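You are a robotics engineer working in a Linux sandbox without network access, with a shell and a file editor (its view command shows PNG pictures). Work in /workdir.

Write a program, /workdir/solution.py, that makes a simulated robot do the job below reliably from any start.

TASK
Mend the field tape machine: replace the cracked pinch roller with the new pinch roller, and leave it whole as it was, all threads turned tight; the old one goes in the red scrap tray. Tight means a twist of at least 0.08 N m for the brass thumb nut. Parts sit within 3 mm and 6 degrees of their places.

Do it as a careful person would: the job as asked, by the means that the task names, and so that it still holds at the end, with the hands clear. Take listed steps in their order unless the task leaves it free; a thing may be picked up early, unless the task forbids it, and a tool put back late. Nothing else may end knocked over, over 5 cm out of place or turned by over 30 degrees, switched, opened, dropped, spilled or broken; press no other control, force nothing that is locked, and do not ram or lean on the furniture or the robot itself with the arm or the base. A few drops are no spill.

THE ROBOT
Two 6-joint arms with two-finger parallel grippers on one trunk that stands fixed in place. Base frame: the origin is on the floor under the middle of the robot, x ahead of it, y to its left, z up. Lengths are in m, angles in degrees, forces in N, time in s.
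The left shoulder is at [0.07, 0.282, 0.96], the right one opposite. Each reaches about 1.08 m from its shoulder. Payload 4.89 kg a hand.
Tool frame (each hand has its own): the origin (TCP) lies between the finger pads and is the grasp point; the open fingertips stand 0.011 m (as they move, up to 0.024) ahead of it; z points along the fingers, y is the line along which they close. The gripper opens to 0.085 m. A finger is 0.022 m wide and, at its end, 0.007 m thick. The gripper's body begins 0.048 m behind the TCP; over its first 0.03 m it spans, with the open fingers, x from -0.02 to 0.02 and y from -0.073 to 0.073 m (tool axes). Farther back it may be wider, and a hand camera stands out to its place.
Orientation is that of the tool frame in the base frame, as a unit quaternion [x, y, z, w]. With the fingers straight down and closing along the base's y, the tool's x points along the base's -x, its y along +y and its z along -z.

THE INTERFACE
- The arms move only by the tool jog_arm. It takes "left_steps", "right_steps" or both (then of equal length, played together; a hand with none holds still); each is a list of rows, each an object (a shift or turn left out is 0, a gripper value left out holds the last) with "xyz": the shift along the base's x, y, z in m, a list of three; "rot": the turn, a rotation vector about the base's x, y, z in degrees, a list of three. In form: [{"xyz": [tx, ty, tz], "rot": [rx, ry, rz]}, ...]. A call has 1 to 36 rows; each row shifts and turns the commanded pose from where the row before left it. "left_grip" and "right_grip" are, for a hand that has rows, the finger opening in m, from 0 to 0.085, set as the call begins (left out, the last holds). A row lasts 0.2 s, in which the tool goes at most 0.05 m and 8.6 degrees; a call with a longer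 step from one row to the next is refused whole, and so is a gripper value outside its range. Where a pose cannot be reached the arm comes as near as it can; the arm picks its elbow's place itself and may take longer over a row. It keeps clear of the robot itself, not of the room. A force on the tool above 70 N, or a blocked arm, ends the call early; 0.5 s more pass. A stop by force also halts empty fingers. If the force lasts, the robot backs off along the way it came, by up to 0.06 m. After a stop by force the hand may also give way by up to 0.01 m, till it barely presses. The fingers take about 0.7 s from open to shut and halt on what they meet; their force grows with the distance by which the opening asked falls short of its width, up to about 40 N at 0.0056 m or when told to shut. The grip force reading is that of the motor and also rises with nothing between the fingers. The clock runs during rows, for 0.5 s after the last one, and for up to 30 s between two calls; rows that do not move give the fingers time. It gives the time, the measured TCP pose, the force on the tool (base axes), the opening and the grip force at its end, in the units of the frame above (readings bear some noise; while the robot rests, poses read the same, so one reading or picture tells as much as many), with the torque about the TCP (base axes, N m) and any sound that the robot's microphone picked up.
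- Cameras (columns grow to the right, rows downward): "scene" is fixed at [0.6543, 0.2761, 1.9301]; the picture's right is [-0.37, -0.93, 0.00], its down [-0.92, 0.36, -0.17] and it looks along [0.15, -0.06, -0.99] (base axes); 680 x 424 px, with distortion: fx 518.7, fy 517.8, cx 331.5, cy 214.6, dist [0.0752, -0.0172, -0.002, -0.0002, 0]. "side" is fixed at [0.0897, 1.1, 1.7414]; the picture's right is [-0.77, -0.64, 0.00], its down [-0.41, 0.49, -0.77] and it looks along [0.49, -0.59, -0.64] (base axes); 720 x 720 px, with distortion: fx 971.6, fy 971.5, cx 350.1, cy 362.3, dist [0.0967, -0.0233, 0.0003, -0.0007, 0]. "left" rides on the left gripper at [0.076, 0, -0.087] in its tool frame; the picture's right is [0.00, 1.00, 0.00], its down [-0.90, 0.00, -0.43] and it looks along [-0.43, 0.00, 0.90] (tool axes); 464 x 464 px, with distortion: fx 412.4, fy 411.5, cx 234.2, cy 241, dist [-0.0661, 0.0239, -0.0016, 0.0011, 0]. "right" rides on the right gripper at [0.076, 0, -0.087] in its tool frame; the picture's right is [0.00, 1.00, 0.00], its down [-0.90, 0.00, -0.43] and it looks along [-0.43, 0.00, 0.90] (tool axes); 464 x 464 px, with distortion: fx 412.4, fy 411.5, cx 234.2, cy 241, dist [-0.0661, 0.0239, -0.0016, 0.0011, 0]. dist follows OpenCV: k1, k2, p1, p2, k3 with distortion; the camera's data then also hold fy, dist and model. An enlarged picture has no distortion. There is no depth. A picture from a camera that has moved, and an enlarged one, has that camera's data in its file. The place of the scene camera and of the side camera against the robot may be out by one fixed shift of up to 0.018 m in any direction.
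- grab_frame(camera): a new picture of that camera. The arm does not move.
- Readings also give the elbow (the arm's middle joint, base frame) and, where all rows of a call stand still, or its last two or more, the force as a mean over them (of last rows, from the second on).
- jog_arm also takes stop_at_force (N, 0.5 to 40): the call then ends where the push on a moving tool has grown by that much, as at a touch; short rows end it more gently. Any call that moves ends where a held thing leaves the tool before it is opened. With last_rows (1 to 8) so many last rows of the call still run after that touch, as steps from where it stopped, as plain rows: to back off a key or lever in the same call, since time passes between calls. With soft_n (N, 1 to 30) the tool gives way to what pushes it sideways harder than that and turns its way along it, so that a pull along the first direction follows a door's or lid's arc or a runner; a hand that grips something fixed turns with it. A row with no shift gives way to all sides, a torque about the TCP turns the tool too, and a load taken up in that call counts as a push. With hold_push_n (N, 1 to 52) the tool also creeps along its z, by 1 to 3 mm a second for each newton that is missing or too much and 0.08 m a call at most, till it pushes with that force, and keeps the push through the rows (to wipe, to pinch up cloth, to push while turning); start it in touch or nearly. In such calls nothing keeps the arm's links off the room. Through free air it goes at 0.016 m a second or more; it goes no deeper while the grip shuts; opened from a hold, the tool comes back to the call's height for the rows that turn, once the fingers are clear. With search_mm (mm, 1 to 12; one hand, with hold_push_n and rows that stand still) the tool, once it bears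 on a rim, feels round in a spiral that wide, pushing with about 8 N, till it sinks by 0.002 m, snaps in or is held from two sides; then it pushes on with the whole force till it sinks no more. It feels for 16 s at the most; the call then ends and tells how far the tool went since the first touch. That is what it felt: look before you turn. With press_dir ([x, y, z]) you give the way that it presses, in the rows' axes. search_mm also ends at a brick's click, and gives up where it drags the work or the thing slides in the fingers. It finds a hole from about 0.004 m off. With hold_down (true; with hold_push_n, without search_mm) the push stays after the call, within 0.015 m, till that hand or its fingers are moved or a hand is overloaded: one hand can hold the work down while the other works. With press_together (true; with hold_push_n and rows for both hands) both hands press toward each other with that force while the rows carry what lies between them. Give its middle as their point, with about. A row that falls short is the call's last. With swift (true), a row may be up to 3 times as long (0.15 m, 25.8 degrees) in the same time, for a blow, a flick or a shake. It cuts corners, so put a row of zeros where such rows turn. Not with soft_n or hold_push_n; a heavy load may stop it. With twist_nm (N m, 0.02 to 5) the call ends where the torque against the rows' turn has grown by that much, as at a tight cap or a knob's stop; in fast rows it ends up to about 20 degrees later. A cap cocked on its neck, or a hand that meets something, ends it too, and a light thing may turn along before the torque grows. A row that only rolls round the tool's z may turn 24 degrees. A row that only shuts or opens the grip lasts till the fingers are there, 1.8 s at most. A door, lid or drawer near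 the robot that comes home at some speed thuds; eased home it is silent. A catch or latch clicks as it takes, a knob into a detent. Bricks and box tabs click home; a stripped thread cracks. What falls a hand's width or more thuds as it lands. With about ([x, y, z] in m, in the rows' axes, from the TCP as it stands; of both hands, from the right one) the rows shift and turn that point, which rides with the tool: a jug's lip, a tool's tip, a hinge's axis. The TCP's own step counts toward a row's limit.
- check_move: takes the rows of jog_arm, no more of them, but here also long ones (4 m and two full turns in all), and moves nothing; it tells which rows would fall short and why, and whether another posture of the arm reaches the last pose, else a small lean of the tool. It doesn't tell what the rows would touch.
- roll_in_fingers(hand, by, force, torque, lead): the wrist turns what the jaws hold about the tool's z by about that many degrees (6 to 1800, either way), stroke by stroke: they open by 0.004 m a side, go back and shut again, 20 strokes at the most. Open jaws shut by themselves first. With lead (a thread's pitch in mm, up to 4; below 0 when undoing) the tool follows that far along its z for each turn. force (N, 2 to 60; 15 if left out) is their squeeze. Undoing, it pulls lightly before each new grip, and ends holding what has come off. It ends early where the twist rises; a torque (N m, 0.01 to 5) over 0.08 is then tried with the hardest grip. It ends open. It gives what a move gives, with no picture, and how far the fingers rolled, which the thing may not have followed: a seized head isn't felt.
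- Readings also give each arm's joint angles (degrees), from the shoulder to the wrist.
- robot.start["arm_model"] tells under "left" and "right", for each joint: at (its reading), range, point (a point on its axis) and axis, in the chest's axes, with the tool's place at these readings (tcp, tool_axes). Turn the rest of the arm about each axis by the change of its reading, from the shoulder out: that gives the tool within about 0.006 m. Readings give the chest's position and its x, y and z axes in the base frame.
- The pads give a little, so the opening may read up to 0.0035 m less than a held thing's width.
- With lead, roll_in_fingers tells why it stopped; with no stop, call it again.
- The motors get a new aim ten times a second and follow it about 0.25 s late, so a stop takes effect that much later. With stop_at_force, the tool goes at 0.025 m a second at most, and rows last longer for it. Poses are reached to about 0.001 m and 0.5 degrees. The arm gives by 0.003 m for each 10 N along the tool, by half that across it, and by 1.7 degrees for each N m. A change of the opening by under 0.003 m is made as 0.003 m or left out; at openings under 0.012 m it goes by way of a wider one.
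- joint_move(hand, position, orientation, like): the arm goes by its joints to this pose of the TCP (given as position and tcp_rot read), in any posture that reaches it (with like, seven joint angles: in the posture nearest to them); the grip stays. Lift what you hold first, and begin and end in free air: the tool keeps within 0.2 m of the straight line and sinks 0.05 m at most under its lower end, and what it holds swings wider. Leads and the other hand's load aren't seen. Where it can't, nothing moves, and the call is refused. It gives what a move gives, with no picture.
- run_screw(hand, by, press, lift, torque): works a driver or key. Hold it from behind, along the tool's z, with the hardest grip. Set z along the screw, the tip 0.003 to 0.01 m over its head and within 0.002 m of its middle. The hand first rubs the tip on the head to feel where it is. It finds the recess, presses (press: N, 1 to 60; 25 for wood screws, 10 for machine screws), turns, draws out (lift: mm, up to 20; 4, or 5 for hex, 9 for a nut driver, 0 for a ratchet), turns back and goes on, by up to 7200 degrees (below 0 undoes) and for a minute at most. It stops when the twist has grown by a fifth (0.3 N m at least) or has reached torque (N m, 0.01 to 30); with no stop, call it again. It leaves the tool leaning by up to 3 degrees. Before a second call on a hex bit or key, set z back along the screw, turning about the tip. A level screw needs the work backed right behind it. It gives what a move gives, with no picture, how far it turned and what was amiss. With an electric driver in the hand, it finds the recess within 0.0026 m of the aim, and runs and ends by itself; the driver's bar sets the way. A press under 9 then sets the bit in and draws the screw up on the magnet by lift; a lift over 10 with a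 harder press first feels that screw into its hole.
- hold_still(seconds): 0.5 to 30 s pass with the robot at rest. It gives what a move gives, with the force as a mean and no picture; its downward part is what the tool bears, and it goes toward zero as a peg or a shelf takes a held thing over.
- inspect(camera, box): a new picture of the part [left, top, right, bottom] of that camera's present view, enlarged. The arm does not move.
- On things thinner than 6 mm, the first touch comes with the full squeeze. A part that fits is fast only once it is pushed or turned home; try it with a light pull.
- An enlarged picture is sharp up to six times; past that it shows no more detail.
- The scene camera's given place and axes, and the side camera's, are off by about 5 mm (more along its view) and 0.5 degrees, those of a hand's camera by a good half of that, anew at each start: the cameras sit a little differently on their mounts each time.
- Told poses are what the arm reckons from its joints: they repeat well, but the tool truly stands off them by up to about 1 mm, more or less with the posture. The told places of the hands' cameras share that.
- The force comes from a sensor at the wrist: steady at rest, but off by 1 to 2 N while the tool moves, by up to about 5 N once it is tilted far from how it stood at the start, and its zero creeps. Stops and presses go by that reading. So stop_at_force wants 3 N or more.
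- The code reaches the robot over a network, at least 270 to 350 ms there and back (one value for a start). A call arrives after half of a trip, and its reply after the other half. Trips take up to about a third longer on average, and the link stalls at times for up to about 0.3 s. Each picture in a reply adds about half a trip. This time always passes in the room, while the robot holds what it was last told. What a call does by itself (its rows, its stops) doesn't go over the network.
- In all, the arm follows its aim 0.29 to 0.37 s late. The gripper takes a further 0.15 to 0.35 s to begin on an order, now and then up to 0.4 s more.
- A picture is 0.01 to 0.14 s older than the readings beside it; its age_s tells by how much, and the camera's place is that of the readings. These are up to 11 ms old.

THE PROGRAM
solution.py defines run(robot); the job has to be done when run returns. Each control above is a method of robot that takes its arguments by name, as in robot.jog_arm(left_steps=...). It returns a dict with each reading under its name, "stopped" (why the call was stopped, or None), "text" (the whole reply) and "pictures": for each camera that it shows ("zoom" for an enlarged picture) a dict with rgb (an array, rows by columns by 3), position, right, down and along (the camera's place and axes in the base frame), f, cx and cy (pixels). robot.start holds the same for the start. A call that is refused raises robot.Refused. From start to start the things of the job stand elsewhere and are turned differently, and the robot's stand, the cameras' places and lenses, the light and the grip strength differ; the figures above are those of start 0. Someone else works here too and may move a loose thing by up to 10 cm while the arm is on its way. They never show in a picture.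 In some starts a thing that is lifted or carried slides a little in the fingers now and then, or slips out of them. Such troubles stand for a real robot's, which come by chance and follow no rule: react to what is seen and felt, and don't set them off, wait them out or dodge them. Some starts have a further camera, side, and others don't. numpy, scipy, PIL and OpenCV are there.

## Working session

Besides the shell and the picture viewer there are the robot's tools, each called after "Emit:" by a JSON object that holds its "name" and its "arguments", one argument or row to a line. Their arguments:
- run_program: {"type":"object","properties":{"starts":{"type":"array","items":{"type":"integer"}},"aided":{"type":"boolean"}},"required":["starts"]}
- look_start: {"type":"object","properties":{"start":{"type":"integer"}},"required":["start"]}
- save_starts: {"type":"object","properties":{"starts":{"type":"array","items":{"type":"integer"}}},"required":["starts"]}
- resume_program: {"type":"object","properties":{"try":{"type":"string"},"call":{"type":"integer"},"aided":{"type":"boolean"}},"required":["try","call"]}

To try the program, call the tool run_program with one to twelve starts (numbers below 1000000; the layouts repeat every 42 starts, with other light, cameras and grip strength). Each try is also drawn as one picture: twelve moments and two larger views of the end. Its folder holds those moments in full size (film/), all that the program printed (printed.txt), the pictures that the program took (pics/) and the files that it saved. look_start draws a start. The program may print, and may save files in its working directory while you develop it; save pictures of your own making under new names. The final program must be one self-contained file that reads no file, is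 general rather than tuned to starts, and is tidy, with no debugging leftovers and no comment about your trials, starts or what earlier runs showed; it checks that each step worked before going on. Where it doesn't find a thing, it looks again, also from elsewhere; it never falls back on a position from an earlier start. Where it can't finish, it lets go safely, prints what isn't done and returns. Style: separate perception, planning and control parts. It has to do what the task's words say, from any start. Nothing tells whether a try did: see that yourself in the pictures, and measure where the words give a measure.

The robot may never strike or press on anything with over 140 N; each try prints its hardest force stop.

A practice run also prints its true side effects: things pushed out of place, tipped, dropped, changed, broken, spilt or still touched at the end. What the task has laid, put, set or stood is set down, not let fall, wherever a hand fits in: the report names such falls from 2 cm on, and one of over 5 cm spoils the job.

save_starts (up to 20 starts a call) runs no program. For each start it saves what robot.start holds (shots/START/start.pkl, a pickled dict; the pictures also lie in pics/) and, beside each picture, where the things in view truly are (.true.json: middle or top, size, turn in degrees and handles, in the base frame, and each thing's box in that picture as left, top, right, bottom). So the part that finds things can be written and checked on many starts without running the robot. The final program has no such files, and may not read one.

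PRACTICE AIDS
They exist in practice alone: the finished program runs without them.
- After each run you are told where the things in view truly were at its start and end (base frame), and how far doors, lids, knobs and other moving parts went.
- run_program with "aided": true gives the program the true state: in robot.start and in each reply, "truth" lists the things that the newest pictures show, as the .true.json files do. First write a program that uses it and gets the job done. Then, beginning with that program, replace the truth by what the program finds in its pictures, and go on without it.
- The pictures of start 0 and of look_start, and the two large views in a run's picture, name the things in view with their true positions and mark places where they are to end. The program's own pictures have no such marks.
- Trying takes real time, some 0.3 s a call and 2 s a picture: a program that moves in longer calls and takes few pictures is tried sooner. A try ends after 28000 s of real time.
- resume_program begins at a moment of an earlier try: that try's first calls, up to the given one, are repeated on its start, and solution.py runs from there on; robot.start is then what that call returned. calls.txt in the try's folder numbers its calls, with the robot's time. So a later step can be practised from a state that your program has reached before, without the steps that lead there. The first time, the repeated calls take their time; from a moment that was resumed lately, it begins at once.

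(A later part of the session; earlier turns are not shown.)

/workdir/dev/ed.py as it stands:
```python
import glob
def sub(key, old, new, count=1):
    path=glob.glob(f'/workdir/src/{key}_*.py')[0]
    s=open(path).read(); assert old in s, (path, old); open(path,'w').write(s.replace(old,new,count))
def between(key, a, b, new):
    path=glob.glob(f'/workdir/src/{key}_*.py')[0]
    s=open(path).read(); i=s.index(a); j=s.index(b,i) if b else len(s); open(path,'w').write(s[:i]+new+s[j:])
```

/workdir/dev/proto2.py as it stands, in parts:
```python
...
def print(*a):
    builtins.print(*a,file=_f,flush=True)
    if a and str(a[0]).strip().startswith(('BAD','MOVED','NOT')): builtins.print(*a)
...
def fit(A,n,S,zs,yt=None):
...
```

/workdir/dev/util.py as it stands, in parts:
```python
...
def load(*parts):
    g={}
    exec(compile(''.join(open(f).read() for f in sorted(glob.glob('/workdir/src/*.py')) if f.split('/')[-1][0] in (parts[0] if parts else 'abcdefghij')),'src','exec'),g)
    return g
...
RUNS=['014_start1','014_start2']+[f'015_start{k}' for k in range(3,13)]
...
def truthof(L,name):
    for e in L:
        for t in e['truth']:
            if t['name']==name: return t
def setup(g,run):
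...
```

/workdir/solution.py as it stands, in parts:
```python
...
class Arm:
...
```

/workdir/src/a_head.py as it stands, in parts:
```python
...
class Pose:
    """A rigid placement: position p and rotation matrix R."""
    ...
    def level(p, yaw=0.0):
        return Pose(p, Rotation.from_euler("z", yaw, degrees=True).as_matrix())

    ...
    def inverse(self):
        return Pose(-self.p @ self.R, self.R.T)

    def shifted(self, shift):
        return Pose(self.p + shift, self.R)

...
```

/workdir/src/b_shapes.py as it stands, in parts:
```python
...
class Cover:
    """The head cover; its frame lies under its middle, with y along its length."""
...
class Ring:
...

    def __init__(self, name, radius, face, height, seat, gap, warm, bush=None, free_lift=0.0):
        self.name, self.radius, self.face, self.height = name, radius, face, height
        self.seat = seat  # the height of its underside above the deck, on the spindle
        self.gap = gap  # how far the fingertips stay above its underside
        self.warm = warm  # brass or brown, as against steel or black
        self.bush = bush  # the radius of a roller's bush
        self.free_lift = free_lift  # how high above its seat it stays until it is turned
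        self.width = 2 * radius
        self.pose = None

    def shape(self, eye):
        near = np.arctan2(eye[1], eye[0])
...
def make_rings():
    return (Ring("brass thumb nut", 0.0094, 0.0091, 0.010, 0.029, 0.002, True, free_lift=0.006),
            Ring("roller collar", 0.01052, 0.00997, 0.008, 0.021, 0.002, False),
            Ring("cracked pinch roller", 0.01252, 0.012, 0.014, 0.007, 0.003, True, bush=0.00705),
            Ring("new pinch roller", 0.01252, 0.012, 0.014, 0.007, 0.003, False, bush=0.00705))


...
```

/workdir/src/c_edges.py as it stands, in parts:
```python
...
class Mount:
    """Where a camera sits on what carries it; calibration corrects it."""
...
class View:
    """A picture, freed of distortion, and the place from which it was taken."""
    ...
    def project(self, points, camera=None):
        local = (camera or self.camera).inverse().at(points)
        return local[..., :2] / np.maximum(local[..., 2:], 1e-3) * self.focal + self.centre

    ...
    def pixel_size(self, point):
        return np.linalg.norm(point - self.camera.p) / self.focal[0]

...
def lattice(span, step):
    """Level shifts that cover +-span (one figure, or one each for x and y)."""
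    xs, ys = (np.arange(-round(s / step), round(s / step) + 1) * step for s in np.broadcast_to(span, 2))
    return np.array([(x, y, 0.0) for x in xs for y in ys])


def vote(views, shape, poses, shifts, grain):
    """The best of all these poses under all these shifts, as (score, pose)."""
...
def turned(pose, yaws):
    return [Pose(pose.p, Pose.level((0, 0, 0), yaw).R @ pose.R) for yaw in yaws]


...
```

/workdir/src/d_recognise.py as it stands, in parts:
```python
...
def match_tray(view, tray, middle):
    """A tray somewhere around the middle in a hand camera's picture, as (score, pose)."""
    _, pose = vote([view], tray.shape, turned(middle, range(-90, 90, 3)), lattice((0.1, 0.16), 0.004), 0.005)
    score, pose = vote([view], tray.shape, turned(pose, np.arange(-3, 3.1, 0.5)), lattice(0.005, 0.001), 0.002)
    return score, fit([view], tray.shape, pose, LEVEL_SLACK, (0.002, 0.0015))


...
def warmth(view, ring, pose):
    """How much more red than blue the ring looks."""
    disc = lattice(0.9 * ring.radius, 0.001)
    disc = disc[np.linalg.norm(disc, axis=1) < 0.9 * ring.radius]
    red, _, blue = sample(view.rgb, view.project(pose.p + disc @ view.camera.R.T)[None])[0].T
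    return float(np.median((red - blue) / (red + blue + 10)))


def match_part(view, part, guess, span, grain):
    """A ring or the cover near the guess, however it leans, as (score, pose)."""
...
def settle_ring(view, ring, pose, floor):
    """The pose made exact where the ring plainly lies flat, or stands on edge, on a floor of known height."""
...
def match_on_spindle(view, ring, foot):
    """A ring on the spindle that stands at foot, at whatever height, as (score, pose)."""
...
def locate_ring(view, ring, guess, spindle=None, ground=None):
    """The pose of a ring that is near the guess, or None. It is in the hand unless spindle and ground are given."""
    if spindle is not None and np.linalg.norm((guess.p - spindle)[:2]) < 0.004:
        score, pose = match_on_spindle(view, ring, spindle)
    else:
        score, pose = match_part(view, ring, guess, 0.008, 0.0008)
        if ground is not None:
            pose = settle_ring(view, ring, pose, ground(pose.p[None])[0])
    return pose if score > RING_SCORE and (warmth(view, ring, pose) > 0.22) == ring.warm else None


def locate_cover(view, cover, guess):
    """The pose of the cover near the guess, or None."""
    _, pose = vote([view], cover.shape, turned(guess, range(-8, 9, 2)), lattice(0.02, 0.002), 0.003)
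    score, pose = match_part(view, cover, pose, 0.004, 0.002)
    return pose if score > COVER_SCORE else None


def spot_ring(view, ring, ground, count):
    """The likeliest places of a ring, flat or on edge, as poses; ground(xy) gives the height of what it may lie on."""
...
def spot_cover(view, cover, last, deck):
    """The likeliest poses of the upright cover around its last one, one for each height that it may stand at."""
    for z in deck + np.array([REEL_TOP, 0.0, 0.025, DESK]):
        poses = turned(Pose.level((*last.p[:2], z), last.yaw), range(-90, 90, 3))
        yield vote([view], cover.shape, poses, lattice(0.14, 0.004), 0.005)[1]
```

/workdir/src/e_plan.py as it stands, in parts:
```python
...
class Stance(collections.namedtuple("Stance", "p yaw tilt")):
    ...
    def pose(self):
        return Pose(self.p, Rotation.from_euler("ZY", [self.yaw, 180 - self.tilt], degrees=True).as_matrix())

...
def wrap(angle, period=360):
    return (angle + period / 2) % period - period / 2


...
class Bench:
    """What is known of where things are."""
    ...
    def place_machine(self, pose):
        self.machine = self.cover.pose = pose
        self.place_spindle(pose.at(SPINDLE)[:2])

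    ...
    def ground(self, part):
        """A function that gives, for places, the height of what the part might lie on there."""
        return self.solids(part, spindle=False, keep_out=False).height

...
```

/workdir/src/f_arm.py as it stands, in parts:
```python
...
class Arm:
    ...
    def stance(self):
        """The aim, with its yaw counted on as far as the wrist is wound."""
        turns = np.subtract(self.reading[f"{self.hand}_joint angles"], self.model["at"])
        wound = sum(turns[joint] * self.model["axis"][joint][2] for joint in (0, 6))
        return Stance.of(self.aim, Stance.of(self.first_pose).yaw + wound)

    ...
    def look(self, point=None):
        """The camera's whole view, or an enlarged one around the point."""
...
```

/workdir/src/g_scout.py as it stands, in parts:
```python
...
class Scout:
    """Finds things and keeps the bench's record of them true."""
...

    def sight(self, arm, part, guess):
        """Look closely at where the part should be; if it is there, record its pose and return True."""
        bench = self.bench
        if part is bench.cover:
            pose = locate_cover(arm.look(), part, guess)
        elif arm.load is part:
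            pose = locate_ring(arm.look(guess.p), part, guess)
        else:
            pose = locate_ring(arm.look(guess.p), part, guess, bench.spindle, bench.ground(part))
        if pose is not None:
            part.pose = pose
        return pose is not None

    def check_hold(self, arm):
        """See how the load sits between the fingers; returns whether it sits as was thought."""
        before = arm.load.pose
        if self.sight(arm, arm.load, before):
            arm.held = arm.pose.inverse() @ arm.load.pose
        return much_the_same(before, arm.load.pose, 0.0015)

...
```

```bash
cd /workdir; cat > dev/t10.py <<'EOF'
# ring / cover recognition on recorded close-ups
sys_path=__import__('sys').path.insert(0,'/workdir/dev')
from util import *
import time
G=load("abcdefgh"); globals().update(G)
np.set_printoptions(suppress=True,linewidth=200)
rng=np.random.default_rng(0)
for run in RUNS:
    L,m,p,tool=setup(G,run)
    b=Bench(); b.place_machine(p); t=truthof(L,'spare roller tray'); b.spare.pose=Pose.level([*t['centre'][:2],.755],t['yaw']+90); b.scrap.pose=Pose(p.at((0.054,-0.415,DESK)))
    for r in b.rings: r.pose=None
    b.cover.pose=None
    R={r.name:r for r in b.rings}; mr=None
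    for e in L:
        tag=e['tag']; name=tag.split(' ',1)[-1]
        if e['hand']=='right':
            if mr is None:
                mr=Mount(e['pic'],tool(e)); v=View(e['pic'],mr,tool(e)); _,q=vote([v],b.spare.shape,[b.spare.pose],lattice(.012,.001),.002); fit([v],b.spare.shape,q.shifted(b.spare.pose.p-q.p),(.0005,.0005,0,0,0,1),(.006,.004,.002,.001),MOUNT_SLACK)
        v=View(e['pic'],m if e['hand']=='left' else mr,tool(e))
        T={t['name']:t for t in e['truth']}
        if name in R and name in T:
            r=R[name]; c=np.array(T[name]['centre']); g=Pose(c+rng.normal(0,.0015,3))
            inhand=tag.split()[0] in('lifted','carried','above')
            t0=time.time()
            if not inhand and np.linalg.norm((c-b.spindle)[:2])<.004: s,q=match_on_spindle(v,r,b.spindle)
            else:
                s,q=match_part(v,r,g,.008,.0008)
                if not inhand: q=settle_ring(v,r,q,b.ground(r)(q.p[None])[0])
            print(run[4:],e['hand'][0],tag[:20].ljust(20),'%.2f'%s,np.round((q.p-c)*1000,1),'lean %.1f/%d'%(q.lean,T[name]['tilt']),'warm %.2f'%warmth(v,r,q),'%.1fs'%(time.time()-t0))
        if (name=='head cover' or tag.startswith('parked')) and 'head cover' in T and run in RUNS[:4]:
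            t=T['head cover']; c=np.array(t['centre'])-[0,0,.0225]; g=Pose.level(c+rng.normal(0,.002,3),t['yaw']+90+2)
            _,q=vote([v],Cover.shape,turned(g,range(-8,9,2)),lattice(.02,.002),.003); s,q=match_part(v,Cover,q,.004,.002)
            print(run[4:],tag[:20].ljust(22),'%.2f'%s,np.round((q.at(UP*.045)-c-UP*.045)*1000,1),'lean %.1f/%d'%(q.lean,t['tilt']),'yaw %.1f'%wrap(q.yaw-t['yaw']-90),'held',np.round(tool(e).inverse().at(q.at(UP*.045))*1000,1))
EOF
python dev/t10.py > /tmp/o.txt; grep -c . /tmp/o.txt; grep "cover\|parked" /tmp/o.txt; grep -v "cover\|parked" /tmp/o.txt | grep "start2\|start1 " | cut -c1-90; grep -v "cover\|parked\|start2\|start1 " /tmp/o.txt | awk '{print $1,$2,$3,$7,$(NF-1)}' | tr '\n' ';'
```

```text
115
start1 grip head cover        0.78 [-0.   0.3 -0. ] lean 0.3/0 yaw -0.0 held [0.4 0.  2.2]
start1 lifted head cover      0.76 [-0.3  0.5  0.2] lean 0.6/0 yaw 0.0 held [1.  0.  4.4]
start1 carried head cover     0.96 [-0.6  0.6  0.3] lean 1.3/1 yaw -0.1 held [1.1 0.  4.3]
start1 parked                 0.98 [-0.2  0.4  0.2] lean 0.3/0 yaw -0.2 held [ 4.1 -0.5 55.7]
start2 grip head cover        0.81 [-0.   0.5  0. ] lean 0.3/0 yaw -0.1 held [ 0.6 -0.1  3.6]
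start2 lifted head cover      0.79 [-0.5  0.1  0.2] lean 0.8/0 yaw -0.1 held [ 0.6 -0.1  3.6]
start2 carried head cover     0.92 [-0.1  0.3 -0. ] lean 0.2/0 yaw 0.1 held [ 0.6 -0.1  3.7]
start2 parked                 0.96 [-0.2  0.1 -0.1] lean 0.1/0 yaw -0.2 held [ 4.  -0.1 54.6]
start2 parked2                0.96 [-0.2  0.1  0.1] lean 0.3/0 yaw -0.3 held [ 3.2 -0.9 52.3]
start2 grip head cover        0.93 [-0.2  0.5  0.2] lean 0.3/0 yaw -0.3 held [ 0.4 -0.   3.3]
start2 carried head cover     0.80 [ 0.4  1.1 -0. ] lean 0.2/0 yaw -0.4 held [ 0.5 -0.   3.3]
start2 home head cover        0.80 [-0.1  0.6 -0.1] lean 0.1/0 yaw -0.1 held [ 0.5 -0.   3.2]
start3 carried head cover     0.95 [1.1 0.9 0.2] lean 0.7/0 yaw 0.6 held [-0.4  0.2  2.9]
start4 carried head cover     0.98 [-1.5 -1.3 -0.1] lean 1.4/1 yaw 0.1 held [ 3.  -0.   5.5]
start1 l pre brass thumb nut  0.67 [-0.1  0.4  0.6] lean 0.8/0 warm 0.49 0.0s
start1 l lifted brass thumb n 0.61 [ 0.4 -0.1  0.7] lean 1.2/1 warm 0.42 0.1s
start1 l carried brass thumb  0.68 [ 0.6  0.3 -0.3] lean 0.6/1 warm 0.45 0.1s
start1 l put brass thumb nut  0.63 [-0.5  0.1  0. ] lean 0.0/0 warm 0.47 0.2s
start1 l pre roller collar    0.68 [-0.3  0.2 -0.4] lean 0.0/0 warm 0.07 0.1s
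start1 l lifted roller collar 0.66 [-0.5  0.2  0.2] lean 0.3/0 warm 0.11 0.1s
start1 l carried roller colla 0.69 [0.1 0.6 0.1] lean 1.1/0 warm 0.10 0.1s
start1 l put roller collar    0.91 [-0.3  0.4  0. ] lean 0.0/0 warm 0.03 0.1s
start1 l pre cracked pinch ro 0.59 [-0.3  0.2  0.4] lean 0.3/0 warm 0.33 0.1s
start1 l lifted cracked pinch 0.76 [-0.6  0.9  0.4] lean 0.5/0 warm 0.29 0.1s
start1 l carried cracked pinc 0.69 [-0.5  0.5  0.4] lean 0.3/0 warm 0.31 0.1s
start1 l put cracked pinch ro 0.67 [0.2 0.7 0. ] lean 0.0/0 warm 0.38 0.1s
start1 r pre cracked pinch ro 0.73 [0.2 0.4 0. ] lean 0.0/0 warm 0.38 0.1s
start1 r lifted cracked pinch 0.72 [ 0.4  0.2 -0.7] lean 0.2/0 warm 0.31 0.1s
start1 r carried cracked pinc 0.68 [ 0.4 -0.7 -0.9] lean 0.1/0 warm 0.35 0.1s
start1 r put cracked pinch ro 0.64 [ 0.5 -0.4  0. ] lean 0.0/0 warm 0.38 0.1s
start1 l pre new pinch roller 0.90 [0.3 0.7 0. ] lean 0.0/0 warm 0.04 0.1s
start1 l lifted new pinch rol 0.77 [-0.3  1.   0.5] lean 0.4/0 warm 0.03 0.1s
start1 l carried new pinch ro 0.00 [-5.3 -5.7  1. ] lean 0.0/90 warm 0.00 0.1s
start2 l pre brass thumb nut  0.69 [-0.2  0.5  0.2] lean 0.9/0 warm 0.59 0.0s
start2 l lifted brass thumb n 0.54 [-0.1  0.5 -0. ] lean 1.5/1 warm 0.54 0.1s
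start2 l carried brass thumb  0.70 [0.1 0.6 0.5] lean 0.4/1 warm 0.54 0.1s
start2 l put brass thumb nut  0.68 [0.1 0.1 0. ] lean 0.0/0 warm 0.53 0.1s
start2 l pre roller collar    0.68 [ 0.2  0.5 -0.3] lean 0.1/0 warm 0.27 0.0s
start2 l lifted roller collar 0.67 [-0.1  0.1 -0.1] lean 0.4/0 warm 0.29 0.1s
start2 l carried roller colla 0.66 [0.1 0.8 0.7] lean 0.2/0 warm 0.28 0.1s
start2 l put roller collar    0.88 [-0.7  0.7  0. ] lean 0.0/0 warm 0.19 0.1s
start2 l pre cracked pinch ro 0.58 [-0.4  0.7  0.6] lean 0.3/0 warm 0.46 0.1s
start2 l lifted cracked pinch 0.76 [-0.2  0.1  0.6] lean 0.7/0 warm 0.38 0.1s
start2 l carried cracked pinc 0.74 [-0.1  1.  -0.3] lean 0.5/0 warm 0.43 0.1s
start2 l put cracked pinch ro 0.66 [0.3 0.1 0. ] lean 0.0/0 warm 0.53 0.1s
start2 r pre cracked pinch ro 0.79 [-0.7 -0.3  0. ] lean 0.0/0 warm 0.52 0.1s
start2 r lifted cracked pinch 0.81 [-0.6  0.2  0.1] lean 0.5/0 warm 0.43 0.1s
start2 r carried cracked pinc 0.77 [-1.4  0.2  0.2] lean 0.7/0 warm 0.42 0.1s
start2 r put cracked pinch ro 0.72 [-0.5 -0.2  0. ] lean 0.0/0 warm 0.50 0.2s
start2 r pre new pinch roller 0.93 [-0.8  0.1  0. ] lean 0.0/0 warm 0.09 0.1s
start2 r lifted new pinch rol 0.80 [-1.7  0.4 -0.1] lean 0.2/0 warm 0.06 0.1s
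start2 r carried new pinch ro 0.77 [-1.6  0.5 -0.4] lean 0.4/0 warm 0.05 0.1s
start2 r put new pinch roller 0.94 [-0.9  0.1  0. ] lean 0.0/0 warm 0.09 0.1s
start2 l pre new pinch roller 0.89 [0.5 0.  0. ] lean 0.0/0 warm 0.14 0.1s
start2 l lifted new pinch rol 0.73 [0.1 0.9 0.8] lean 0.5/0 warm 0.10 0.1s
start2 l carried new pinch ro 0.68 [0.4 0.5 0.5] lean 0.6/0 warm 0.10 0.1s
start2 l above new pinch roll 0.71 [-0.   0.5  0.2] lean 0.7/0 warm 0.10 0.1s
start2 l fitted new pinch rol 0.48 [-0.1 -0.2  0.5] lean 0.7/0 warm 0.14 0.1s
start2 l pre roller collar    0.88 [-0.6  0.6  0. ] lean 0.0/0 warm 0.19 0.1s
start2 l lifted roller collar 0.67 [-0.3  0.8  0.3] lean 0.4/0 warm 0.28 0.1s
start2 l carried roller colla 0.63 [-0.2  0.7  0.9] lean 0.6/0 warm 0.30 0.1s
start2 l above roller collar  0.64 [0.  0.9 0.6] lean 0.5/0 warm 0.30 0.1s
start2 l fitted roller collar 0.73 [0.2 0.5 0. ] lean 0.1/0 warm 0.26 0.1s
start2 l pre brass thumb nut  0.65 [-0.2  0.1  0. ] lean 0.0/0 warm 0.53 0.1s
start2 l lifted brass thumb n 0.70 [ 0.1  0.8 -0.4] lean 0.5/1 warm 0.56 0.1s
start2 l carried brass thumb  0.74 [-0.3  0.4  0. ] lean 1.6/1 warm 0.57 0.1s
start2 l above brass thumb nu 0.74 [-0.3  0.6 -0.6] lean 1.3/1 warm 0.58 0.1s
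start3 l pre 0.90 0.04;start3 l lifted 0.80 0.02;start3 l carried 0.80 0.03;start3 l put 0.77 0.05;start4 l pre 0.96 0.15;start4 l lifted 0.81 0.10;start4 l carried 0.79 0.09;start4 l put 0.87 0.10;start5 l pre 0.92 0.05;start5 l lifted 0.72 0.05;start5 l carried 0.76 0.06;start5 l put 0.77 0.07;start6 l pre 0.89 0.11;start6 l lifted 0.84 0.06;start6 l carried 0.74 0.05;start6 l put 0.83 0.09;start7 l pre 0.94 0.04;start7 l lifted 0.87 0.03;start7 l carried 0.87 0.04;start7 l put 0.86 0.04;start8 l pre 0.87 0.07;start8 l lifted 0.71 0.08;start8 l carried 0.75 0.08;start8 l put 0.67 0.08;start9 l pre 0.93 0.09;start9 l lifted 0.86 0.09;start9 l carried 0.86 0.09;start9 l put 0.77 0.08;start10 r pre 0.86 0.09;start10 r lifted 0.68 0.11;start10 r carried 0.71 0.10;start10 r put 0.89 0.09;start10 l pre 0.95 0.10;start10 l lifted 0.84 0.10;start10 l carried 0.81 0.10;start10 l put 0.77 0.09;start11 l pre 0.95 0.06;start11 l lifted 0.83 0.08;start11 l carried 0.87 0.07;start11 l put 0.82 0.08;start12 r pre 0.91 0.03;start12 r lifted 0.76 0.05;start12 r carried 0.82 0.07;start12 r put 0.94 0.04;start12 l pre 0.94 0.01;start12 l lifted 0.88 0.02;start12 l carried 0.88 0.02;start12 l put 0.81 0.02;
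```

```bash
cd /workdir; python - <<'EOF'
import sys; sys.path.insert(0,'dev')
from ed import *
sub('b',"gap, warm, bush=None","gap, bush=None")
sub('b',"        self.warm = warm  # brass or brown, as against steel or black\n","")
sub('b',"0.002, True, free","0.002, free"); sub('b',"0.002, False)","0.002)"); sub('b',"0.003, True, bush","0.003, bush"); sub('b',"0.003, False, bush","0.003, bush")
sub('b',"""        self.width = 2 * radius
        self.pose = None
""","""        self.width = 2 * radius
        self.pose = None
        self.warmth = None  # its colour, as first seen
""")
sub('d',"    return pose if score > RING_SCORE and (warmth(view, ring, pose) > 0.22) == ring.warm else None\n",
'''    return pose if score > RING_SCORE else None


def is_another(view, ring, pose, rings):
    """Whether what looks like the ring is another one: one known to lie there, or its like in another colour."""
    seen = warmth(view, ring, pose)
    for other in rings:
        if other is ring or other.pose is None:
            continue
        if np.linalg.norm(view.project(other.pose.p) - view.project(pose.p)) * view.pixel_size(pose.p) < 0.004:
            return True
        if other.bush == ring.bush and None not in (ring.warmth, other.warmth):
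            if abs(seen - other.warmth) < abs(seen - ring.warmth):
                return True
    return False
''')
between('g',"    def sight(","    def check_hold",'''    def sight(self, arm, part, guess):
        """Look closely at where the part should be; if it is there, record its pose and return True."""
        bench = self.bench
        if part is bench.cover:
            pose = locate_cover(arm.look(), part, guess)
        else:
            view = arm.look(guess.p)
            support = () if arm.load is part else (bench.spindle, bench.ground(part))
            pose = locate_ring(view, part, guess, *support)
            if pose is not None and part.pose is None and is_another(view, part, pose, bench.rings):
                return False
            if pose is not None and part.warmth is None:
                part.warmth = warmth(view, part, pose)
        if pose is not None:
            part.pose = pose
        return pose is not None

''')
EOF
cat > dev/t11.py <<'EOF'
sys_path=__import__('sys').path.insert(0,'/workdir/dev')
from util import *
import time
G=load("abcdefgh"); globals().update(G)
np.set_printoptions(suppress=True,linewidth=200)
for run in RUNS:
    L,m,p,tool=setup(G,run)
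    b=Bench(); b.place_machine(p)
    e=[e for e in L if e['tag']=='r0'][0]; mr=Mount(e['pic'],tool(e)); v=View(e['pic'],mr,tool(e))
    t0=time.time(); o=[]
    for tr in b.trays:
        s,tr.pose=match_tray(v,tr,p@Pose(TRAY_AREA)); o.append(round(s,2))
    t1=time.time()
    gs=spot_ring(v,b.new,b.ground(b.new),4); c=np.array(truthof(L,'new pinch roller')['centre'])
    print(run[4:],o,'%.1fs %.1fs'%(t1-t0,time.time()-t1),[(int(1000*np.linalg.norm(g.p-c)),int(g.lean),round(match_part(v,b.new,g,.008,.0008)[0],2)) for g in gs])
    if run in RUNS[:2]:
        e=[e for e in L if e['tag']=='open'][0]; v=View(e['pic'],m,tool(e)); b.cover.pose=p@COVER_PARKED
        for r in b.rings:
            keep=r.pose; r.pose=None
            gs=spot_ring(v,r,b.ground(r),4); r.pose=keep
            print('   ',r.name,[(np.round(p.inverse().at(g.p)*1000).astype(int).tolist(),int(g.lean),round(match_part(v,r,g,.008,.0008)[0],2)) for g in gs])
        t0=time.time(); g=list(spot_cover(v,b.cover,p,0.83)); print('   cover',[(np.round(p.inverse().at(x.p)*1000).astype(int).tolist(),round(x.yaw),locate_cover(v,b.cover,x) is not None) for x in g],time.time()-t0)
EOF
python dev/t11.py
```

```text
start1 [0.92, 0.81] 3.7s 8.0s [(2, 0, 0.9), (229, 89, 0.78), (238, 90, 0.64), (216, 90, 0.61)]
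    brass thumb nut [([32, 69, 68], 90, 0.75), ([83, 113, 23], 90, 0.72), ([64, -121, 23], 90, 0.72), ([46, -98, 23], 90, 0.67)]
    roller collar [([37, 82, 69], 90, 0.74), ([64, -121, 24], 90, 0.59), ([296, 14, -71], 0, 0.54), ([122, -171, -64], 90, 0.63)]
    cracked pinch roller [([85, -121, 26], 90, 0.72), ([85, 100, 26], 90, 0.72), ([161, 164, -62], 90, 0.68), ([134, -168, -62], 90, 0.62)]
    new pinch roller [([85, -121, 26], 90, 0.72), ([85, 100, 26], 90, 0.72), ([161, 164, -62], 90, 0.68), ([134, -168, -62], 90, 0.62)]
   cover [([108, -16, 13], 3, True), ([128, -20, 0], 3, True), ([96, -16, 25], 3, True), ([136, -92, -75], 72, True)] 5.7151501178741455
start2 [0.66, 0.81] 4.0s 6.8s [(2, 0, 0.83), (152, 89, 0.8), (216, 89, 0.58), (164, 0, 0.45)]
    brass thumb nut [([30, 65, 68], 90, 0.73), ([72, -122, 23], 90, 0.71), ([45, -95, 23], 90, 0.69), ([89, 110, 23], 90, 0.63)]
    roller collar [([58, -113, 24], 90, 0.65), ([72, -122, 24], 90, 0.64), ([40, 80, 69], 90, 0.68), ([22, 61, 69], 90, 0.74)]
    cracked pinch roller [([87, -118, 26], 90, 0.73), ([149, -170, -62], 90, 0.63), ([281, -22, -62], 89, 0.58), ([165, 155, -62], 90, 0.6)]
    new pinch roller [([87, -118, 26], 90, 0.73), ([149, -170, -62], 90, 0.63), ([281, -22, -62], 89, 0.58), ([165, 155, -62], 90, 0.6)]
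   cover [([-112, -16, 13], 0, True), ([-112, 20, 0], 0, True), ([-112, -28, 25], 0, True), ([136, -92, -75], 72, True)] 5.749922752380371
start3 [0.8, 0.73] 3.7s 7.8s [(3, 0, 0.92), (196, 89, 0.77), (258, 90, 0.6), (217, 89, 0.78)]
start4 [0.93, 0.77] 3.6s 7.7s [(4, 0, 0.82), (124, 89, 0.74), (125, 90, 0.66), (232, 89, 0.67)]
start5 [0.84, 0.77] 3.4s 6.9s [(4, 0, 0.95), (244, 89, 0.79), (182, 90, 0.61), (285, 89, 0.56)]
start6 [0.91, 0.76] 3.4s 6.8s [(0, 0, 0.78), (204, 89, 0.77), (245, 90, 0.57), (766, 89, 0.56)]
start7 [0.9, 0.83] 3.3s 6.7s [(5, 0, 0.95), (271, 89, 0.79), (217, 90, 0.64), (315, 90, 0.64)]
start8 [0.91, 0.8] 3.4s 6.8s [(2, 0, 0.91), (240, 89, 0.78), (138, 90, 0.63), (310, 90, 0.65)]
start9 [0.93, 0.85] 3.4s 6.6s [(3, 0, 0.94), (258, 89, 0.75), (178, 90, 0.65), (299, 90, 0.67)]
start10 [0.8, 0.72] 3.5s 5.9s [(2, 0, 0.88), (120, 89, 0.75), (164, 89, 0.56), (238, 90, 0.57)]
start11 [0.8, 0.85] 3.3s 7.1s [(2, 0, 0.95), (160, 89, 0.78), (251, 90, 0.68), (85, 90, 0.67)]
start12 [0.67, 0.74] 4.1s 7.5s [(2, 0, 0.91), (208, 89, 0.8), (234, 89, 0.58), (243, 90, 0.54)]
```

```bash
cd /workdir; cat > dev/z_debug.py <<'EOF'


# ---------------------------------------------------------------- development wrapper
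import pickle as _pickle, traceback as _tb, time as _time
_log = open("log.txt", "w"); _PICS = []; _T = {}; _S = {"t": 0, "job": None, "carries": 0}
def _say(*a): print("%6.1f" % _S["t"], *a, file=_log, flush=True)
def _mm(v): return np.round(np.asarray(v) * 1000, 1).tolist()
class _Proxy:
    def __init__(s, r): s.r = r; s.start = r.start; s.Refused = r.Refused; s.truth(r.start); s.fmax = 0
    def truth(s, rep):
        _S["seen"] = {t["name"]: t for t in rep.get("truth", [])}; _T.update(_S["seen"])
    def __getattr__(s, name):
        def call(**kw):
            if name == "jog_arm" and _HOOK: 
                rep = _HOOK(s.r, kw)
                if rep is not None: return rep
            rep = getattr(s.r, name)(**kw)
            if "t" in rep: _S["t"] = rep["t"]
            if rep.get("pictures"): s.truth(rep)
            if name in ("jog_arm", "roll_in_fingers"):
                h = kw.get("hand") or ("left" if "left_steps" in kw else "right")
                extra = {k: v for k, v in kw.items() if not k.endswith("steps") and k != "press_dir"}
                notes = [l[:150] for l in rep["text"].split("\n") if l and not l.startswith(("t:", "left_", "right_", "chest", "left joints", "right joints", "truth"))]
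                if extra or notes:
                    _say(" ", h[0], name[:4], extra, rep[h + "_position"], "F", rep[h + "_contact_force"], "op", rep[h + "_opening"], *[n.replace("the force on the tool changed by as much as was asked", "TOUCH")[:110] for n in notes])
            return rep
        return call
_HOOK = None
_look = Arm.look
def _l(self, point=None):
    v = _look(self, point)
    _PICS.append(dict(t=_S["t"], hand=self.hand, rgb=np.clip(v.rgb, 0, 255).astype(np.uint8), f=v.focal, c=v.centre, carrier=(v.carrier.p, v.carrier.R), mount=(v.mount.pose.p, v.mount.pose.R), point=point, truth=_S["seen"], op=self.opening,
                      load=self.load and self.load.name, bench={x.name: None if x.pose is None else (x.pose.p, x.pose.R) for x in self.bench.rings + self.bench.trays + (self.bench.cover,)}, machine=(self.bench.machine.p, self.bench.machine.R), spindle=self.bench.spindle))
    return v
Arm.look = _l
_sight = Scout.sight
def _s(self, arm, part, guess):
    _S["q"] = None
    ok = _sight(self, arm, part, guess); t = _S["seen"].get(part.name)
    _PICS[-1].update(part=part.name, guess=(guess.p, guess.R), ok=ok)
    out = ["sight", "#%d" % (len(_PICS) - 1), arm.hand[0], part.name, "held" if arm.load else "", "q %.2f" % _S["q"], "OK" if ok else "MISSED", "guess", _mm(self.bench.machine.inverse().at(guess.p))]
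    if ok:
        out += ["shift", _mm(part.pose.p - guess.p), "lean %.1f" % part.pose.lean]
        if t: out += ["err", _mm(part.pose.at(UP * 0.0225 * (part is self.bench.cover)) - t["centre"]), "tilt", t["tilt"]]
    elif t: out += ["truly", _mm(self.bench.machine.inverse().at(t["centre"])), t["tilt"]]
    _say(*out); return ok
Scout.sight = _s
def _wrapq(name):
    f = globals()[name]
    def g(*a, **k):
        r = f(*a, **k); _S["q"] = r[0]
        if name in ("match_machine", "match_tray", "calibrate", "spot_machine"): _say(name, "%.2f" % r[0], np.round(r[1].p, 4), "yaw %.1f" % r[1].yaw, _mm(a[0][0].mount.pose.p) if name == "calibrate" else "")
        return r
    globals()[name] = g
for _n in ("match_part", "match_on_spindle", "match_machine", "match_tray", "calibrate", "spot_machine"): _wrapq(_n)
def _wrapp(name):
    f = globals()[name]
    def g(*a, **k):
        r = f(*a, **k)
        line = (name, None) if r is None else (name, r[0], "yaw %.0f tilt %.1f" % r.stance[1:])
        if line != _S.get("line"): _say(*line)
        _S["line"] = line; return r
    globals()[name] = g
for _n in ("plan_pickup", "plan_carry"): _wrapp(_n)
_steps = Job.steps
def _st(self):
    _S["job"] = self
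    def w(n, f):
        def g(): _say("==", n); f()
        return n, g
    return [w(n, f) for n, f in _pick_steps(self, _steps(self))]
def _pick_steps(job, steps): return steps
Job.steps = _st
_run = run
def run(robot):
    t0 = _time.time()
    try: _run(_Proxy(robot))
    except Exception: print(_tb.format_exc()[-1200:])
    finally:
        _pickle.dump(_PICS, open("pics.pkl", "wb")); print("t", _S["t"], "pictures", len(_PICS), "real %.0f" % (_time.time() - t0))
EOF
cat > dev/build.sh <<'EOF'
#!/bin/bash
cd /workdir; cat src/*.py "$@" > solution.py; python -m pyflakes solution.py 2>/dev/null; python -c "import ast;ast.parse(open('solution.py').read())"; wc -l solution.py
EOF
chmod +x dev/build.sh; dev/build.sh dev/z_debug.py
```

```text
1566 solution.py
```

Emit:
{"name": "run_program", "arguments": {
  "starts": [0,3,13,21],
  "aided": true
}}

```text
start 0: the program ran to its end; ended at 862 s after 230 calls; force stops 0; side effects: none; picture: runs/016_start0/film.png
truly, at the start (base frame, m): new pinch roller middle [0.806, -0.063, 0.768], turned -49.0 degrees; head cover middle [0.811, 0.205, 0.853], turned -90.0 degrees; red scrap tray top [0.865, -0.21, 0.759], turned -90.0 degrees
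truly, at the end (base frame, m): new pinch roller middle [0.808, 0.169, 0.844], turned -49.0 degrees; roller collar middle [0.809, 0.169, 0.855], turned -90.0 degrees; brass thumb nut middle [0.808, 0.169, 0.864], turned 175.0 degrees; head cover middle [0.811, 0.205, 0.853], turned -90.0 degrees; cracked pinch roller middle [0.864, -0.209, 0.766], turned -74.0 degrees; red scrap tray top [0.865, -0.21, 0.759], turned -90.0 degrees
truly, parts that move: tape eraser erase button slides from 0 (shut) to 4 (open) mm: -0 at the start, -0 to -0 on the way, -0 at the end; battery tester test button slides from 0 (shut) to 4 (open) mm: -0 at the start, -0 to -0 on the way, -0 at the end; mixer synth fader slides from 0 (shut) to 75 (open) mm: -0 at the start, -0 to -0 on the way, -0 at the end; mixer drums fader slides from 0 (shut) to 75 (open) mm: -0 at the start, -0 to -0 on the way, -0 at the end; mixer tape fader slides from 0 (shut) to 75 (open) mm: -0 at the start, -0 to -0 on the way, -0 at the end; lead tester test button slides from 0 (shut) to 4 (open) mm: -0 at the start, -0 to -0 on the way, -0 at the end
The new pinch roller is fitted, the machine is whole and the cracked roller is in the scrap tray.
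t 861.7 pictures 57 real 907

start 3: the program ran to its end; ended at 565 s after 152 calls; force stops 0; side effects: none; picture: runs/016_start3/film.png
truly, at the start (base frame, m): new pinch roller middle [0.857, -0.046, 0.768], turned 155.0 degrees; head cover middle [0.811, 0.255, 0.853], turned -90.0 degrees; red scrap tray top [0.865, -0.16, 0.759], turned -90.0 degrees
truly, at the end (base frame, m): new pinch roller middle [0.857, -0.046, 0.768], turned 155.0 degrees; roller collar middle [0.8, 0.267, 0.838], turned -90.0 degrees; brass thumb nut middle [0.799, 0.306, 0.839], turned -145.0 degrees; head cover middle [0.904, 0.33, 0.866], turned -180.0 degrees; cracked pinch roller middle [0.81, -0.065, 0.772], turned -91.0 degrees; red scrap tray top [0.865, -0.16, 0.759], turned -90.0 degrees
truly, parts that move: battery tester test button slides from 0 (shut) to 4 (open) mm: -0 at the start, -0 to -0 on the way, -0 at the end; tape eraser erase button slides from 0 (shut) to 4 (open) mm: -0 at the start, -0 to -0 on the way, -0 at the end; mixer synth fader slides from 0 (shut) to 75 (open) mm: -0 at the start, -0 to -0 on the way, -0 at the end; mixer drums fader slides from 0 (shut) to 75 (open) mm: -0 at the start, -0 to -0 on the way, -0 at the end; mixer tape fader slides from 0 (shut) to 75 (open) mm: -0 at the start, -0 to -0 on the way, -0 at the end; lead tester test button slides from 0 (shut) to 4 (open) mm: -0 at the start, -0 to -0 on the way, -0 at the end
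Stopped because the cracked pinch roller can't be put down. Not done: put the cracked roller in the scrap tray, fit the new roller, fit the collar, fit the thumb nut, tighten the thumb nut, put the cover back.
t 564.6 pictures 41 real 627

start 13: the program ran to its end; ended at 437 s after 109 calls; force stops 0; side effects: none; picture: runs/016_start13/film.png
truly, at the start (base frame, m): new pinch roller middle [0.927, -0.108, 0.768], turned -140.0 degrees; head cover middle [0.861, 0.155, 0.853], turned -90.0 degrees; red scrap tray top [0.915, -0.26, 0.759], turned -90.0 degrees
truly, at the end (base frame, m): new pinch roller middle [0.927, -0.108, 0.768], turned -140.0 degrees; roller collar middle [0.851, 0.167, 0.838], turned -90.0 degrees; brass thumb nut middle [0.85, 0.207, 0.839], turned -170.0 degrees; head cover middle [0.956, 0.231, 0.866], turned -180.0 degrees; cracked pinch roller middle [0.858, 0.119, 0.844], turned -90.0 degrees; red scrap tray top [0.915, -0.26, 0.759], turned -90.0 degrees
truly, parts that move: battery tester test button slides from 0 (shut) to 4 (open) mm: -0 at the start, -0 to -0 on the way, -0 at the end; tape eraser erase button slides from 0 (shut) to 4 (open) mm: -0 at the start, -0 to -0 on the way, -0 at the end; mixer synth fader slides from 0 (shut) to 75 (open) mm: -0 at the start, -0 to -0 on the way, -0 at the end; mixer drums fader slides from 0 (shut) to 75 (open) mm: -0 at the start, -0 to -0 on the way, -0 at the end; mixer tape fader slides from 0 (shut) to 75 (open) mm: -0 at the start, -0 to -0 on the way, -0 at the end
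Stopped because the roller collar can't be put down. Not done: lay the collar aside, put the cracked roller in the scrap tray, fit the new roller, fit the collar, fit the thumb nut, tighten the thumb nut, put the cover back.
t 436.6 pictures 29 real 504

start 21: the program ran to its end; ended at 907 s after 247 calls; force stops 0; side effects: none; picture: runs/016_start21/film.png
truly, at the start (base frame, m): new pinch roller middle [0.873, -0.218, 0.768], turned 42.0 degrees; head cover middle [0.861, 0.105, 0.853], turned -90.0 degrees; red scrap tray top [0.915, -0.31, 0.759], turned -90.0 degrees
truly, at the end (base frame, m): new pinch roller middle [0.858, 0.069, 0.844], turned 132.0 degrees; roller collar middle [0.858, 0.069, 0.855], turned -93.0 degrees; brass thumb nut middle [0.858, 0.069, 0.864], turned -167.0 degrees; head cover middle [0.861, 0.105, 0.853], turned -90.0 degrees; cracked pinch roller middle [0.913, -0.309, 0.766], turned -109.0 degrees; red scrap tray top [0.915, -0.31, 0.759], turned -90.0 degrees
truly, parts that move: tape eraser erase button slides from 0 (shut) to 4 (open) mm: -0 at the start, -0 to -0 on the way, -0 at the end; battery tester test button slides from 0 (shut) to 4 (open) mm: -0 at the start, -0 to -0 on the way, -0 at the end; mixer synth fader slides from 0 (shut) to 75 (open) mm: -0 at the start, -0 to -0 on the way, -0 at the end; mixer drums fader slides from 0 (shut) to 75 (open) mm: -0 at the start, -0 to -0 on the way, -0 at the end; mixer tape fader slides from 0 (shut) to 75 (open) mm: -0 at the start, -0 to -0 on the way, -0 at the end; lead tester test button slides from 0 (shut) to 4 (open) mm: -0 at the start, -0 to -0 on the way, -0 at the end
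The cracked pinch roller is not where it should be; looking for it.
The new pinch roller is fitted, the machine is whole and the cracked roller is in the scrap tray.
t 906.8 pictures 65 real 930
```

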